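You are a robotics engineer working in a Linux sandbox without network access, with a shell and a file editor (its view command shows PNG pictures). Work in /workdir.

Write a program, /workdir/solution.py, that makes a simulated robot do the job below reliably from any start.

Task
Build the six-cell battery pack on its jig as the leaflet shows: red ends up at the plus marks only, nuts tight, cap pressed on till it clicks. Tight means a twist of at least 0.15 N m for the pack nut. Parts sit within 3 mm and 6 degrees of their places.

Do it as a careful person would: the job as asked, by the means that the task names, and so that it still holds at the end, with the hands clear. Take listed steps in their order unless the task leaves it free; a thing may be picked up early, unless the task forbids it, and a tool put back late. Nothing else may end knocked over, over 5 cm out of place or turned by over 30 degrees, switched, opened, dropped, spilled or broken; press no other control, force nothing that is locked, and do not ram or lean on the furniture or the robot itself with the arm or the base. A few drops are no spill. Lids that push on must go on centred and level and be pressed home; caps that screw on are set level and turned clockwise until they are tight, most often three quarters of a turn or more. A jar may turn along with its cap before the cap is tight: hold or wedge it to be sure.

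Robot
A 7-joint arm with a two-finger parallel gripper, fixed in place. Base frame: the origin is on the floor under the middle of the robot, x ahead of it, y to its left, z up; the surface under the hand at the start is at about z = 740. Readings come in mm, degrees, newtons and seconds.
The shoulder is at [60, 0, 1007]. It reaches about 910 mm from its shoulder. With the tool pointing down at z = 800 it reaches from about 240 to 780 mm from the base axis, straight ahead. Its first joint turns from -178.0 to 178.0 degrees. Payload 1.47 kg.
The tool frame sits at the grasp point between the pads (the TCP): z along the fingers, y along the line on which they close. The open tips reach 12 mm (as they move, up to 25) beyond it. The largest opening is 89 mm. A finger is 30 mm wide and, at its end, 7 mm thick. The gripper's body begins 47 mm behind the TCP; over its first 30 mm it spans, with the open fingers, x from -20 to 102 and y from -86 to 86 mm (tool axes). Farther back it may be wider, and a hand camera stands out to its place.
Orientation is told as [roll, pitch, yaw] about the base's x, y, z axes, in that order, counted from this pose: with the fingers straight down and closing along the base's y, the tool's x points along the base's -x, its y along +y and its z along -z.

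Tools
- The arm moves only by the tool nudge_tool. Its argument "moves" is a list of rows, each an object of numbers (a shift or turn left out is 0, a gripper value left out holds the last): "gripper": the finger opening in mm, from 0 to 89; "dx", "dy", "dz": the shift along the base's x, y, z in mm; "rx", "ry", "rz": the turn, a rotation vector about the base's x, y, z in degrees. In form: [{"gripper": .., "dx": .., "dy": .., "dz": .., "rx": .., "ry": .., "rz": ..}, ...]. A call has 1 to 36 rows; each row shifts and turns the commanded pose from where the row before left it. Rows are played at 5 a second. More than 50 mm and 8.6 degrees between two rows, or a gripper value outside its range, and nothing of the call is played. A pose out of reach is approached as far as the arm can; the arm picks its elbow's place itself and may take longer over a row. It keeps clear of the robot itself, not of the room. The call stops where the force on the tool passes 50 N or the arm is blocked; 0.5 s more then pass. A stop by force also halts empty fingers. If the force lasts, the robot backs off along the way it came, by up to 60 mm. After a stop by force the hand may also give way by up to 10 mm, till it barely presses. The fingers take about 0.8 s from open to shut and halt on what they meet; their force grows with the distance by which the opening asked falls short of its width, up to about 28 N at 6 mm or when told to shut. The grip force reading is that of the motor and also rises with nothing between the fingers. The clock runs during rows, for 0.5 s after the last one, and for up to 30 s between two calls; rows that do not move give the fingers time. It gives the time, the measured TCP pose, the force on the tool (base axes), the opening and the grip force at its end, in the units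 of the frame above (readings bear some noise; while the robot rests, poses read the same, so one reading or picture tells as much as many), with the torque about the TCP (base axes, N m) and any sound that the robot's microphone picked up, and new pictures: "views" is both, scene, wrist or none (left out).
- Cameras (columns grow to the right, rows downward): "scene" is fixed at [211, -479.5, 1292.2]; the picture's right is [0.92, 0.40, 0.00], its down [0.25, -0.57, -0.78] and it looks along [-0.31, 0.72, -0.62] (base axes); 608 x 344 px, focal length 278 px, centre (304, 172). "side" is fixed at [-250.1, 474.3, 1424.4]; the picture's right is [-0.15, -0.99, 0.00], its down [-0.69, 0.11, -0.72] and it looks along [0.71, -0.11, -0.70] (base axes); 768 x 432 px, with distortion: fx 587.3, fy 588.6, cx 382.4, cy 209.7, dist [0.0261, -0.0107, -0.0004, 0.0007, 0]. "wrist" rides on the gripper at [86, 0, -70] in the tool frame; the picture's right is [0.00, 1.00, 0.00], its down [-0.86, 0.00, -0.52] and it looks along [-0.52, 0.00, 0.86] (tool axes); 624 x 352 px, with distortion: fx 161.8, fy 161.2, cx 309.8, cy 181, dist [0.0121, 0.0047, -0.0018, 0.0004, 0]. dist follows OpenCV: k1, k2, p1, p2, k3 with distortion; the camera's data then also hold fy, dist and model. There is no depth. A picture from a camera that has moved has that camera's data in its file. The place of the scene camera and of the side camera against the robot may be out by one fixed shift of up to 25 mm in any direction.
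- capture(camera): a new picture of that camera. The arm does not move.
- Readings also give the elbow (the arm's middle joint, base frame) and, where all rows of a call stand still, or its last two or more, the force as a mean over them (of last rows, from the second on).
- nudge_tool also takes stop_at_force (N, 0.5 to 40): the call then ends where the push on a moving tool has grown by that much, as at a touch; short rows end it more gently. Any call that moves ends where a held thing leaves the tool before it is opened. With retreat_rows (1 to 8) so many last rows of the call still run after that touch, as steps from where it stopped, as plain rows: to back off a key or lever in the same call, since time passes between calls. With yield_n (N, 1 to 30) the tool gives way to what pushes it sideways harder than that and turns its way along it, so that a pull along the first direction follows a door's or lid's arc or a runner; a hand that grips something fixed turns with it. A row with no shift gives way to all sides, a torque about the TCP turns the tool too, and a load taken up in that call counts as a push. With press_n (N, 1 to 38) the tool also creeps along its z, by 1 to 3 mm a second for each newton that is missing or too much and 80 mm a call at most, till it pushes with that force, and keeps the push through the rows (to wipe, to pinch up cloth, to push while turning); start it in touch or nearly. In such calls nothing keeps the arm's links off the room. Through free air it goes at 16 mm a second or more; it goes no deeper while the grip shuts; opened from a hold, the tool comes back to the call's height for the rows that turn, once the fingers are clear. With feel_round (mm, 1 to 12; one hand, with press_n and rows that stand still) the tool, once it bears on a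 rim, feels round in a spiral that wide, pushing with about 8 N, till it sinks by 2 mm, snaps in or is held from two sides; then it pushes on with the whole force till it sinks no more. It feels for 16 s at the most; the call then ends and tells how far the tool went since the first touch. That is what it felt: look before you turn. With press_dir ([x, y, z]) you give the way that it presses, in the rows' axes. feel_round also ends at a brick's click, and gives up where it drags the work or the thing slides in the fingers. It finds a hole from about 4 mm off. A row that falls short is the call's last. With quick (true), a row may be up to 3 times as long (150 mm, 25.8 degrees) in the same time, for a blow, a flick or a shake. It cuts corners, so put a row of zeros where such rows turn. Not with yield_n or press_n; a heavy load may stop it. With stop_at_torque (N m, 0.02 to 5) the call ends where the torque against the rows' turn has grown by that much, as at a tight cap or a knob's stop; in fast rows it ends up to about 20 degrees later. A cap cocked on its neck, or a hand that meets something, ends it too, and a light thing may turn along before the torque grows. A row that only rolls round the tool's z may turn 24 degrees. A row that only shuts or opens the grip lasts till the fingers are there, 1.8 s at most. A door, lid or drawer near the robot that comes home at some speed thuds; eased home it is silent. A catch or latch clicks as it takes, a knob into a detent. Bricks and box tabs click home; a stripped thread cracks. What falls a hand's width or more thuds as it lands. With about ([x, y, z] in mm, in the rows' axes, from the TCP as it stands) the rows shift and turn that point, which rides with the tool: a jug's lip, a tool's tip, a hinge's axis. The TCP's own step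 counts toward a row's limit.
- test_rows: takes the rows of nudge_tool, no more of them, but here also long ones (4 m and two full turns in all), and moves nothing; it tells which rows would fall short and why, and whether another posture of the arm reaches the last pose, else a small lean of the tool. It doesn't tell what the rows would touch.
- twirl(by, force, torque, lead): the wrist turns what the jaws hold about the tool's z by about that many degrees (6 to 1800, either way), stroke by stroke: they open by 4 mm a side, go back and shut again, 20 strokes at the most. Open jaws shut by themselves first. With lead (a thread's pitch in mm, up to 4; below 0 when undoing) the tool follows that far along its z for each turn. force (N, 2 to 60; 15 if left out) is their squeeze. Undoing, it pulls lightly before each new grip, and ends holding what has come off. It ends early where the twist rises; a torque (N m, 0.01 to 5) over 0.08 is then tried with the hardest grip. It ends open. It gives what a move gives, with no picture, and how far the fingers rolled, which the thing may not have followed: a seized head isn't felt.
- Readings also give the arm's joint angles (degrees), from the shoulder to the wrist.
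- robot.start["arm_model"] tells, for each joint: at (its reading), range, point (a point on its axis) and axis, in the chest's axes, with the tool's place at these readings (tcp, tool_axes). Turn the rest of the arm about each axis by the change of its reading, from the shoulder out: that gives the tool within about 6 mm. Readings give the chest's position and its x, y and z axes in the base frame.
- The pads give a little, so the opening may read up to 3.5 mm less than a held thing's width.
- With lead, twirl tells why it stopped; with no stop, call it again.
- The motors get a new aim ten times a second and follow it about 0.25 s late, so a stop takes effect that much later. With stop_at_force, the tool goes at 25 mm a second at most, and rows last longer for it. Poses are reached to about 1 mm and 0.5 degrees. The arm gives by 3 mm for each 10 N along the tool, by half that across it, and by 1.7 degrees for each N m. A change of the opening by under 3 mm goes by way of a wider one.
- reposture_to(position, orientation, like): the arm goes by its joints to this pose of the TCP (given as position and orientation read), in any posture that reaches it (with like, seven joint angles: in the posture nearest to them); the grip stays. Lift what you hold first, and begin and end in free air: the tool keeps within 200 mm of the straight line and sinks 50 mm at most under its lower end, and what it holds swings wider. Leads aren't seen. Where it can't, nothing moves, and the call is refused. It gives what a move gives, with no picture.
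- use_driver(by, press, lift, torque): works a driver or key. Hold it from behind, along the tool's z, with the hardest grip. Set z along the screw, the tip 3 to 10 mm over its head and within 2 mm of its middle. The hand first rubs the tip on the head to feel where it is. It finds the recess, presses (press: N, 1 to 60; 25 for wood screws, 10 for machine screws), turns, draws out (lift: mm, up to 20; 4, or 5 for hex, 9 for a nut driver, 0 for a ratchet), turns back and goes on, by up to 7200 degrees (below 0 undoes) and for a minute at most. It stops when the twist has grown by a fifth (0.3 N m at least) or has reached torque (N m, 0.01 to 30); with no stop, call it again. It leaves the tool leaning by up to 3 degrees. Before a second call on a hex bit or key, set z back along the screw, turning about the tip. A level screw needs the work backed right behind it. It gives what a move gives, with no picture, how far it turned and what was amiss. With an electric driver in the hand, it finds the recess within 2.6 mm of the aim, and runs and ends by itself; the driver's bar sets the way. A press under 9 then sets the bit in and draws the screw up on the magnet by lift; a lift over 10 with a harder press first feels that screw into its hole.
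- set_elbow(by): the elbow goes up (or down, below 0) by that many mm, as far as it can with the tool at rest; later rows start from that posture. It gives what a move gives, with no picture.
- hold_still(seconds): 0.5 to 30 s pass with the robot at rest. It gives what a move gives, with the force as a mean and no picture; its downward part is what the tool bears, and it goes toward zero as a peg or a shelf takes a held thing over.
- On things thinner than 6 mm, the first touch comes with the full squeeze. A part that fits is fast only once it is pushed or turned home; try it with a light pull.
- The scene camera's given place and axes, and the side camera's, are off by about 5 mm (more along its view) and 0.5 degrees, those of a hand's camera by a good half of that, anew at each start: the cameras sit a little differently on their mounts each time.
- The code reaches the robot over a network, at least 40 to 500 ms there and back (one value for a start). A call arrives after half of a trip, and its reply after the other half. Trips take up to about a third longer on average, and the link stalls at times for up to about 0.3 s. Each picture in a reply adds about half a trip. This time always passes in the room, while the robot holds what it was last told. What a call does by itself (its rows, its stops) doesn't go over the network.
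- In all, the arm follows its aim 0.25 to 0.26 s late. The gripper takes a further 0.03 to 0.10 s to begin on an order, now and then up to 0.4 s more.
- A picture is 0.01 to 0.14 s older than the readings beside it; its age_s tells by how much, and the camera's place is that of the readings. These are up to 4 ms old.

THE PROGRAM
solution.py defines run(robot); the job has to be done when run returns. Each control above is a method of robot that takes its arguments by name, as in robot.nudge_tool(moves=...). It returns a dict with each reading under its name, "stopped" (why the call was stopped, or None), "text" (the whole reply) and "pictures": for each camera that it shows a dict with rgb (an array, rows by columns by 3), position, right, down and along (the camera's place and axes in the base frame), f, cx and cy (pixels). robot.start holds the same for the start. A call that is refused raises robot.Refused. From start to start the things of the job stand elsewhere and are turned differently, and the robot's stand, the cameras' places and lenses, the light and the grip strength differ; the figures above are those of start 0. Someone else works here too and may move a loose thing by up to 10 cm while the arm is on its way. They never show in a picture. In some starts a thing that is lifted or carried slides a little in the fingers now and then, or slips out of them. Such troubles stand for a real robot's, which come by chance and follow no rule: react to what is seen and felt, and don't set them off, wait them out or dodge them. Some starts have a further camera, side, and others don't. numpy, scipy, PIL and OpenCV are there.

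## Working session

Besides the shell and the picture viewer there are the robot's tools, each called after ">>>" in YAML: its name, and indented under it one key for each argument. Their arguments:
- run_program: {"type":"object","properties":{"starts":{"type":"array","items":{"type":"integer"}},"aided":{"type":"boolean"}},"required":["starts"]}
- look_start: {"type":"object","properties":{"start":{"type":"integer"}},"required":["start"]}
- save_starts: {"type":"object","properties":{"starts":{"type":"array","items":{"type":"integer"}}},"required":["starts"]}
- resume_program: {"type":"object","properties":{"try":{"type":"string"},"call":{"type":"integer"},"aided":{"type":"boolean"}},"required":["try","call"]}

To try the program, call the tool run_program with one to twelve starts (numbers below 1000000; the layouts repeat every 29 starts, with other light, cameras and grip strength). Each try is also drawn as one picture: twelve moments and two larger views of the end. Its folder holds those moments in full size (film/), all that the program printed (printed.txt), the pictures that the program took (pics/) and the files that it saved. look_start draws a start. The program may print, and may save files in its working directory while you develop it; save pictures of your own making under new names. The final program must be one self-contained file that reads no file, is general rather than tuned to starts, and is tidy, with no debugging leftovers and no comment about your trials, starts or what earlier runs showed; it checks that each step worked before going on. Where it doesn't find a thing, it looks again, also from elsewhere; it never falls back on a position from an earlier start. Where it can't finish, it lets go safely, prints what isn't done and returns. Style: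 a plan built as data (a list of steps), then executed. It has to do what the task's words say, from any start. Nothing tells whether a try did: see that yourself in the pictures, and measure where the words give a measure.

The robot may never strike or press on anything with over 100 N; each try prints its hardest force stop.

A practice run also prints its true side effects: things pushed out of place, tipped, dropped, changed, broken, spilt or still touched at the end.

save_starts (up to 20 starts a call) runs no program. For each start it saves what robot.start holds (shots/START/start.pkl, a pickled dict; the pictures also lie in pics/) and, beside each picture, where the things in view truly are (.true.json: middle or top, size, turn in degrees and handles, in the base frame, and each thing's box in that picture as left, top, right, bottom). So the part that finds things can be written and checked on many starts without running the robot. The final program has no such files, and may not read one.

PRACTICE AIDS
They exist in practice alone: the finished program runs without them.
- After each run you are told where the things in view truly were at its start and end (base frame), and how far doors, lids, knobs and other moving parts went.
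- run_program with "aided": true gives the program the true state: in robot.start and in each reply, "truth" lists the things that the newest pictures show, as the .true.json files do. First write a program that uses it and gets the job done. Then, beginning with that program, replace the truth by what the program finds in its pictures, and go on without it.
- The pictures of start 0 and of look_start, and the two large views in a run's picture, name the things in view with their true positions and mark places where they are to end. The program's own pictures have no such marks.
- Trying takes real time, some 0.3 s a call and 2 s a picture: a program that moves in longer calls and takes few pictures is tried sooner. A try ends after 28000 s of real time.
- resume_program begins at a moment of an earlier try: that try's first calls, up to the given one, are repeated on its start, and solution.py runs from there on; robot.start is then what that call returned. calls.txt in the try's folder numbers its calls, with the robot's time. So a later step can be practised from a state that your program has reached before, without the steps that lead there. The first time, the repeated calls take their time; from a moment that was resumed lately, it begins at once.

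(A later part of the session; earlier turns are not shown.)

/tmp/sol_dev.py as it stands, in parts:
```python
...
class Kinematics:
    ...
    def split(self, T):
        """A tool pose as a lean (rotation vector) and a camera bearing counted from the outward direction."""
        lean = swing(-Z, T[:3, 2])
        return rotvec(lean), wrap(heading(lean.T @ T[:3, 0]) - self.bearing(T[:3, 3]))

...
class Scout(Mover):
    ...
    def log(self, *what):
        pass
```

```bash
cd /workdir/w && python3 - <<'E'
import pickle,glob
seen=set()
for f in sorted(glob.glob('../runs/0*/log.pkl')):
    if int(f.split('/')[2][:3])>13: continue
    try: L=pickle.load(open(f,'rb'))
    except Exception as e: continue
    for t,r in L:
        if not r or '_call' not in r: continue
        c=r['_call']
        if 'feel_round' in c[1] or c[0]=='twirl':
            lines=[l for l in r['text'].splitlines() if not l.startswith(('chest','elbow','truth','force','grasp_f','time_s','position','orient','wrist_t','gripper_w','joint'))]
            std=('time_s','position','orientation','force','wrist_torque','gripper_width','grasp_force','joint angles','text','pictures','elbow','chest position','chest axes','truth','arm_model','_call','mean force',"joints allow a turn about the tool's z of")
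            print(f[8:20],t,c[1],{a:b for a,b in r.items() if a not in std},' | '.join(lines)[:330])
E
```

```text
007_start0/l put holder {'press_n': 10, 'feel_round': 3, 'press_dir': [0, 0, -1]} {'stopped': 'stopped in row 3: it sank and bears again, or is held from two sides; the commanded pose is now the measured one', 'the tool went since the first touch': [-1.5, -2.1, -5.4], 'stopped in row 3': 'it sank and bears again, or is held from two sides; the commanded pose is now the measured one'} mean force: [-0.19, 0.02, 6.48] | the tool went since the first touch: [-1.5, -2.1, -5.4] | stopped in row 3: it sank and bears again, or is held from two sides; the commanded pose is now the measured one
007_start0/l put cell {'press_n': 10, 'feel_round': 3, 'press_dir': [0, 0, -1]} {'stopped': 'stopped in row 3: it sank and bears again, or is held from two sides; the commanded pose is now the measured one', 'the tool went since the first touch': [-0.7, -5.2, -2.8], 'stopped in row 3': 'it sank and bears again, or is held from two sides; the commanded pose is now the measured one'} mean force: [0.87, -0.8, 7.03] | the tool went since the first touch: [-0.7, -5.2, -2.8] | stopped in row 3: it sank and bears again, or is held from two sides; the commanded pose is now the measured one
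007_start0/l put cell {'press_n': 10, 'feel_round': 3, 'press_dir': [0, 0, -1]} {'stopped': 'stopped in row 3: it sank and bears again, or is held from two sides; the commanded pose is now the measured one', 'the tool went since the first touch': [1.7, -3.3, -22.1], 'stopped in row 3': 'it sank and bears again, or is held from two sides; the commanded pose is now the measured one'} mean force: [-0.69, -0.55, 5.01] | the tool went since the first touch: [1.7, -3.3, -22.1] | stopped in row 3: it sank and bears again, or is held from two sides; the commanded pose is now the measured one
007_start0/l put spacer {'press_n': 10, 'feel_round': 3, 'press_dir': [0, 0, -1]} {'stopped': 'stopped in row 3: it sank and bears again, or is held from two sides; the commanded pose is now the measured one', 'the tool went since the first touch': [-1.9, -0.4, -13.0], 'stopped in row 3': 'it sank and bears again, or is held from two sides; the commanded pose is now the measured one'} mean force: [-0.63, -0.85, 6.46] | the tool went since the first touch: [-1.9, -0.4, -13.0] | stopped in row 3: it sank and bears again, or is held from two sides; the commanded pose is now the measured one
007_start0/l put board {'press_n': 10, 'feel_round': 3, 'press_dir': [0, 0, -1]} {'stopped': 'stopped in row 3: it sank and bears again, or is held from two sides; the commanded pose is now the measured one', 'the tool went since the first touch': [-0.7, -1.3, -11.6], 'stopped in row 3': 'it sank and bears again, or is held from two sides; the commanded pose is now the measured one'} mean force: [-1.93, -0.13, 5.57] | the tool went since the first touch: [-0.7, -1.3, -11.6] | stopped in row 3: it sank and bears again, or is held from two sides; the commanded pose is now the measured one
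009_start0/l  {'by': 540, 'force': 20, 'torque': 0.22, 'lead': 0.8} {'stopped': None, 'fingers rolled': 540.0, 'strokes': 4} mean force: [0.13, 0.1, -0.03] | fingers rolled: 540.0 | strokes: 4
009_start0/l  {'by': 540, 'force': 20, 'torque': 0.22, 'lead': 0.8} {'stopped': None, 'fingers rolled': 540.0, 'strokes': 4} mean force: [0.0, 0.01, 0.23] | fingers rolled: 540.0 | strokes: 4
009_start0/l  {'by': 540, 'force': 20, 'torque': 0.22, 'lead': 0.8} {'stopped': None, 'fingers rolled': 540.0, 'strokes': 4} mean force: [-0.03, -0.11, 0.04] | fingers rolled: 540.0 | strokes: 4
009_start0/l  {'by': 540, 'force': 20, 'torque': 0.22, 'lead': 0.8} {'stopped': None, 'fingers rolled': 540.0, 'strokes': 4} mean force: [0.07, 0.02, -0.03] | fingers rolled: 540.0 | strokes: 4
009_start0/l  {'by': 540, 'force': 20, 'torque': 0.22, 'lead': 0.8} {'stopped': 'it turns too hard, or the strokes slip, at about 0.21 N m', 'fingers rolled': 269.0, 'strokes': 4} mean force: [0.0, -0.05, 0.01] | fingers rolled: 269.0 | strokes: 4 | stopped: it turns too hard, or the strokes slip, at about 0.21 N m
010_start0/l  {'by': 1750, 'force': 20, 'torque': 0.22, 'lead': 0.8} {'stopped': None, 'fingers rolled': 1140.0, 'strokes': 7} mean force: [0.27, -0.17, -0.09] | fingers rolled: 1140.0 | strokes: 7
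010_start0/l  {'by': 1800, 'force': 20, 'torque': 0.25, 'lead': 0.8} {'stopped': 'the jaws are shut, and hold nothing', 'fingers rolled': 0.0, 'strokes': 0} mean force: [0.0, -0.25, -0.03] | fingers rolled: 0.0 | strokes: 0 | stopped: the jaws are shut, and hold nothing
010_start0/l  {'by': 1800, 'force': 20, 'torque': 0.25, 'lead': 0.8} {'stopped': 'the jaws are shut, and hold nothing', 'fingers rolled': 0.0, 'strokes': 0} mean force: [-0.06, -0.02, 0.15] | fingers rolled: 0.0 | strokes: 0 | stopped: the jaws are shut, and hold nothing
010_start0/l  {'by': 900, 'force': 20, 'torque': 0.25, 'lead': 0.8} {'stopped': 'the jaws are shut, and hold nothing', 'fingers rolled': 0.0, 'strokes': 0} mean force: [0.12, 0.11, 0.04] | fingers rolled: 0.0 | strokes: 0 | stopped: the jaws are shut, and hold nothing
011_start0/l  {'by': 600, 'force': 20, 'torque': 0.22, 'lead': 0.8} {'stopped': None, 'fingers rolled': 600.0, 'strokes': 5} mean force: [-0.02, 0.12, -0.05] | fingers rolled: 600.0 | strokes: 5
011_start0/l  {'by': 1800, 'force': 20, 'torque': 0.25, 'lead': 0.8} {'stopped': None, 'fingers rolled': 1130.0, 'strokes': 7} mean force: [-0.17, 0.06, 0.13] | fingers rolled: 1130.0 | strokes: 7
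011_start0/l  {'by': 1800, 'force': 20, 'torque': 0.25, 'lead': 0.8} {'stopped': None, 'fingers rolled': 1070.0, 'strokes': 7} mean force: [-0.12, 0.13, -0.01] | fingers rolled: 1070.0 | strokes: 7
011_start0/l  {'by': 1800, 'force': 20, 'torque': 0.25, 'lead': 0.8} {'stopped': 'the twist at the wrist rose to the torque asked for', 'fingers rolled': 136.0, 'strokes': 3} mean force: [-0.07, -0.16, 0.09] | fingers rolled: 136.0 | strokes: 3 | stopped: the twist at the wrist rose to the torque asked for
011_start0/l  {'by': 900, 'force': 20, 'torque': 0.25, 'lead': 0.8} {'stopped': 'the twist at the wrist rose to the torque asked for', 'fingers rolled': 391.0, 'strokes': 4} mean force: [-0.01, -0.02, -0.08] | fingers rolled: 391.0 | strokes: 4 | stopped: the twist at the wrist rose to the torque asked for
013_start0/l  {'by': 200, 'force': 20, 'torque': 0.3, 'lead': 0.8} {'stopped': 'the twist at the wrist rose to the torque asked for', 'fingers rolled': 22.0, 'strokes': 2} mean force: [0.11, 0.05, -0.06] | fingers rolled: 22.0 | strokes: 2 | stopped: the twist at the wrist rose to the torque asked for
013_start0/l  {'by': 200, 'force': 20, 'torque': 0.4, 'lead': 0.8} {'stopped': None, 'fingers rolled': 200.0, 'strokes': 3} mean force: [-0.16, 0.07, 0.02] | fingers rolled: 200.0 | strokes: 3
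013_start0/l  {'by': 200, 'force': 20, 'torque': 0.6, 'lead': 0.8} {'stopped': None, 'fingers rolled': 200.0, 'strokes': 5} mean force: [0.09, 0.01, 0.16] | fingers rolled: 200.0 | strokes: 5
013_start0/l  {'by': 200, 'force': 20, 'torque': 0.9, 'lead': 0.8} {'stopped': None, 'fingers rolled': 200.0, 'strokes': 2} mean force: [-0.02, -0.04, -0.35] | fingers rolled: 200.0 | strokes: 2
```

```bash
cd /workdir/w && cat e4.py | cut -c1-240; cut -c1-200 ../runs/013_start0/printed.txt | tail -42 | grep -v '^\[' | head -40
```

```text
def experiment(spy):
    arm=Arm(spy); K=arm.kinematics
    def look(c,b,pitch=30):
        R=hand_axes(b,pitch); arm.line(pose(np.array(c,float)-R@CAMERA,R),rest=1); return arm.photo()
    T=pose((340,380,1000),hand_axes(135,0)); q,sp=K.solve(T); print(np.round(q),sp)
    r=arm.call('reposture_to',position=[340,380,1000],orientation=[0,0,-45],like=q[0].tolist()); print(r['text']); arm.aim=T
    P=[look((300,420,1010),135),look((280,400,930),135,15),look((330,330,920),135,35),look((380,400,1010),45,10),look((400,360,1010),-45),look((380,330,930),-45,15),look((330,420,940),-45,35),look((250,500,950),-45,35)]
    print(arm.reading['joint angles'],np.round(K.solve(arm.aim)[0]))
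    jig=Thing(JIG,level((342.7,399.6,740),-45)); holder=Thing(HOLDER,level((413,462,740),134)); spacer=Thing(SPACER,level((254,302,755),-47)); board=Thing(BOARD,level((209,259,755),-47))
    cells=[Thing(CELL,level(p)) for p in((341,594,775),(231,642,775),(173,461,780))]+[Thing(CELL,pose(p,spin(X,180))) for p in ((136,498,780),(209,498,780),(246,535,780))]
    nuts=[Thing(NUT,level((545,406,740)))]; cap=Thing(CAP,level((425,131,740),-177))
    th=[jig,holder,spacer,board]+cells+nuts
    print(fit(th,P,[Prior(t.T,(5,5,2),(.2,.2,3)) for t in th],(6,5,4,3,2,2,2),lens=arm.lens)[-7:].round(3),arm.lens.mount[:3,3],rotvec(arm.lens.mount[:3,:3]))
    for t in th: print(t.shape.name,desc(t.T),np.round(evidence(t,P),2))
    spy.verbose=True
    def up(z=900): arm.line(pose(np.r_[arm.aim[:2,3],z],arm.aim[:3,:3]))
    def over(T,z=900,**k): up(z); arm.line(pose(np.r_[T[:2,3],z],T[:3,:3]),**k)
    def inhand(t,G,target=None):
        ph=arm.photo(); t.T=ph.tool@inverse(G); T0=t.T
        fit([t],[ph],[Prior(T0,(2,.5,2),(1,3,1),ph.tool[:3,:3])],(5,4,3,2,2))
        print('inhand',t.shape.name,np.round(ph.tool[:3,:3].T@(t.T[:3,3]-T0[:3,3]),2),np.round(ph.tool[:3,:3].T@rotvec(t.T[:3,:3]@T0[:3,:3].T),2),np.round(evidence(t,[ph]),2))
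        return inverse(t.T)@ph.tool
    def pick(t,G,w):
        T=t.T@G; spy.tag='pick '+t.shape.name; spy.verbose=False
        over(T,grip=w); arm.line(shifted(T,25*Z)); arm.line(T,step=5,stop_at_force=4); G=inverse(t.T)@arm.tool; spy.verbose=True; arm.grip(0,2); spy.verbose=False
        arm.line(shifted(T,25*Z),step=8); up(); return inhand(t,G)
    def put(t,G,goal,entry,w):
        spy.tag='put '+t.shape.name
        over(goal@G); arm.line(shifted(goal@G,(entry+8)*Z)); G=inhand(t,G); T=goal@G; print('target',np.round(T[:3,3],1)); spy.verbose=True
        arm.line(shifted(T,(entry+3)*Z),step=2)
        arm.line(shifted(T,-3*Z),step=2,stop_at_force=6); print('  err',np.round(arm.tool[:3,3]-T[:3,3],1))
        if arm.tool[2,3]-T[2,3]>3:
            arm.photo()
            arm.follow([arm.aim]*3,press_n=10,feel_round=3,press_dir=[0,0,-1]); arm.lose_aim(); print('  err',np.round(arm.tool[:3,3]-T[:3,3],1))
        arm.photo(); arm.grip(w); spy.verbose=False; up(); t.T=goal; ph=arm.photo()
        fit([t],[ph],[Prior(goal,2,1)],(4,3,2,2)); print('placed',desc(inverse(jig.T)@t.T),np.round(evidence(t,[ph]),2))
    G=pose((0,0,10+25),hand_axes(0,12))
    G=pick(holder,G,50); put(holder,G,jig.T@pose((0,0,8)),12,45)
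    for c,sl in zip(cells,(0,2,4,1,3,5)):
        flip=c.T[2,2]<0; F=pose(R=spin(X,180)) if flip else np.eye(4)
        c.T=level(c.T[:3,3],-45)@F
        G=pick(c,inverse(F)@pose((0,0,35),hand_axes(0,0)),40); put(c,G,jig.T@pose((SLOTS[sl],0,8+3+35))@F,23,30)
    print('CALLS',len(spy.log)-1)
    G=pick(spacer,pose((0,0,25),hand_axes(0,0)),48); put(spacer,G,jig.T@pose((0,0,8+60)),27,45)
    print('CALLS',len(spy.log)-1)
    G=pick(board,pose((0,0,25+5),hand_axes(0,0)),25); put(board,G,jig.T@pose((0,0,8+73)),14,25)
    spy.call=None; arm.call('capture',camera='side')
#11  nudge 816.4 [344.9, 399.4, 858.7] [-0.2, 0.1, 135.1] F [-6.55, -2.91, 18.79] T [-0.15, 0.3, 0.02] w 14.0 28.2  
#12  nudge 817.8 [344.9, 399.4, 858.7] [-0.3, 0.1, 135.0] F [-6.47, -3.93, 19.84] T [-0.16, 0.33, 0.06] w 14.0 27.6  
#13  nudge 821.7 [344.1, 398.5, 858.8] [-0.5, 0.1, 135.2] F [-1.41, 4.12, -3.2] T [0.23, -0.04, 0.1] w 14.0 27.9  
#14  nudge 823.9 [344.1, 398.6, 858.7] [-0.5, 0.2, 135.1] F [-1.94, 0.09, 5.65] T [0.07, 0.06, 0.1] w 14.0 28.3  
#15  nudge 825.7 [344.0, 398.5, 858.7] [-0.6, 0.2, 135.1] F [0.1, 0.33, -0.12] T [0.02, -0.01, -0.04] w 29.7 0.1  
#16  nudge 826.9 [343.3, 396.2, 897.1] [0.0, 0.4, 135.1] F [0.2, 0.0, -0.1] T [0.02, 0.01, 0.01] w 29.7 0.1  
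#18  nudge 828.3 [343.5, 396.3, 896.6] [0.1, 0.4, 135.1] F [0.42, 0.26, -0.1] T [0.02, -0.03, -0.02] w 29.7 0.2  
#19  nudge 831.7 [401.5, 341.0, 897.7] [0.0, 0.4, -134.6] F [1.1, 0.9, 0.0] T [-0.02, -0.02, 0.01] w 35.7 0.1  
#20  nudge 833.0 [401.9, 340.3, 852.7] [0.0, 0.3, -134.8] F [-0.9, 1.3, 1.0] T [0.02, -0.01, 0.03] w 35.7 0.0  
#21  nudge 834.6 [401.3, 341.3, 853.3] [-0.1, 0.4, -134.7] F [-1.54, 1.23, 0.17] T [0.0, 0.0, 0.0] w 23.6 27.6  
#22  nudge 836.6 [401.0, 341.0, 853.2] [-0.2, 0.4, -136.6] F [-1.59, 1.91, -0.11] T [0.04, 0.03, 0.1] w 23.6 27.9  
#23  nudge 838.6 [401.1, 341.2, 853.3] [-0.1, 0.2, -138.7] F [-2.58, 1.67, 0.28] T [0.02, 0.03, 0.04] w 23.6 27.9  
#24  nudge 840.5 [401.0, 341.2, 853.2] [0.0, 0.3, -140.7] F [-3.55, 1.02, 2.06] T [-0.01, 0.14, 0.07] w 23.1 27.3  
#25  nudge 842.5 [401.3, 341.4, 853.2] [0.0, 0.3, -142.3] F [-3.43, 1.43, 2.33] T [0.01, 0.05, 0.19] w 23.1 27.6  
#26  nudge 844.5 [401.3, 341.4, 853.2] [-0.1, 0.3, -144.2] F [-1.39, 2.08, 1.61] T [0.0, 0.01, 0.23] w 23.1 28.0  
#27  nudge 846.4 [401.1, 341.3, 853.2] [-0.1, 0.3, -146.4] F [-2.41, 1.69, 1.81] T [0.0, 0.04, 0.34] w 23.5 28.3  
#28  nudge 848.4 [401.1, 341.3, 853.1] [0.1, 0.3, -148.4] F [-2.12, 1.99, 1.98] T [0.16, 0.08, 0.29] w 23.5 27.8  
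#29  nudge 850.4 [401.0, 341.2, 853.1] [-0.1, 0.4, -150.1] F [-2.16, 1.88, 1.89] T [0.0, 0.04, 0.3] w 23.5 27.6  
#30  twirl 862.6 [400.9, 341.1, 852.9] [0.0, 0.3, -177.7] F [0.11, 0.05, -0.06] T [-0.01, 0.01, -0.01] w 35.5 0.0 the twist at the wrist rose to the torque asked for {'fingers rolled': 22.0, 'strokes'
>> time_s: 862.6 | position: [400.9, 341.1, 852.9] | orientation: [0.0, 0.3, -177.7] | mean force: [0.11, 0.05, -0.06] | wrist_torque: [-0.01, 0.01, -0.01] | gripper_width: 35.5 | joint angles: [36.4,
    [('contact b', [343.0, 399.0, 830.0], -45.0, 0), ('pack nut', [285.0, 458.0, 831.0], -114.0, 0), ('pack nut', [401.0, 341.0, 831.0], -143.0, 0), ('connector', [343.0, 399.0, 835.0], 135.0, 0)]
#31  twirl 881.5 [401.2, 341.0, 852.1] [0.0, 0.2, 162.5] F [-0.16, 0.07, 0.02] T [0.02, 0.01, 0.0] w 35.5 0.1  {'fingers rolled': 200.0, 'strokes': 3}
>> time_s: 881.5 | position: [401.2, 341.0, 852.1] | orientation: [0.0, 0.2, 162.5] | mean force: [-0.16, 0.07, 0.02] | wrist_torque: [0.02, 0.01, 0.0] | gripper_width: 35.5 | joint angles: [36.3, 11.
    [('contact b', [343.0, 399.0, 830.0], -45.0, 0), ('pack nut', [285.0, 458.0, 831.0], -114.0, 0), ('pack nut', [401.0, 341.0, 831.0], -143.0, 0), ('connector', [343.0, 399.0, 835.0], 135.0, 0)]
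#32  twirl 910.5 [399.8, 341.9, 851.9] [-0.1, 0.1, 143.2] F [0.09, 0.01, 0.16] T [0.0, 0.02, -0.02] w 35.9 0.1  {'fingers rolled': 200.0, 'strokes': 5}
>> time_s: 910.5 | position: [399.8, 341.9, 851.9] | orientation: [-0.1, 0.1, 143.2] | mean force: [0.09, 0.01, 0.16] | wrist_torque: [0.0, 0.02, -0.02] | gripper_width: 35.9 | joint angles: [36.2, 11
    [('contact b', [343.0, 399.0, 830.0], -45.0, 0), ('pack nut', [285.0, 458.0, 831.0], -114.0, 0), ('pack nut', [401.0, 341.0, 831.0], -143.0, 0), ('connector', [343.0, 399.0, 835.0], 135.0, 0)]
#33  twirl 927.5 [401.0, 340.9, 851.5] [-0.1, 0.2, 123.7] F [-0.02, -0.04, -0.35] T [0.0, 0.03, 0.01] w 36.5 0.1  {'fingers rolled': 200.0, 'strokes': 2}
>> time_s: 927.5 | position: [401.0, 340.9, 851.5] | orientation: [-0.1, 0.2, 123.7] | mean force: [-0.02, -0.04, -0.35] | wrist_torque: [0.0, 0.03, 0.01] | gripper_width: 36.5 | joint angles: [37.1, 
    [('contact b', [343.0, 399.0, 830.0], -45.0, 0), ('pack nut', [285.0, 458.0, 831.0], -113.0, 0), ('pack nut', [401.0, 342.0, 831.0], -143.0, 0), ('connector', [343.0, 399.0, 835.0], 135.0, 0)]
```

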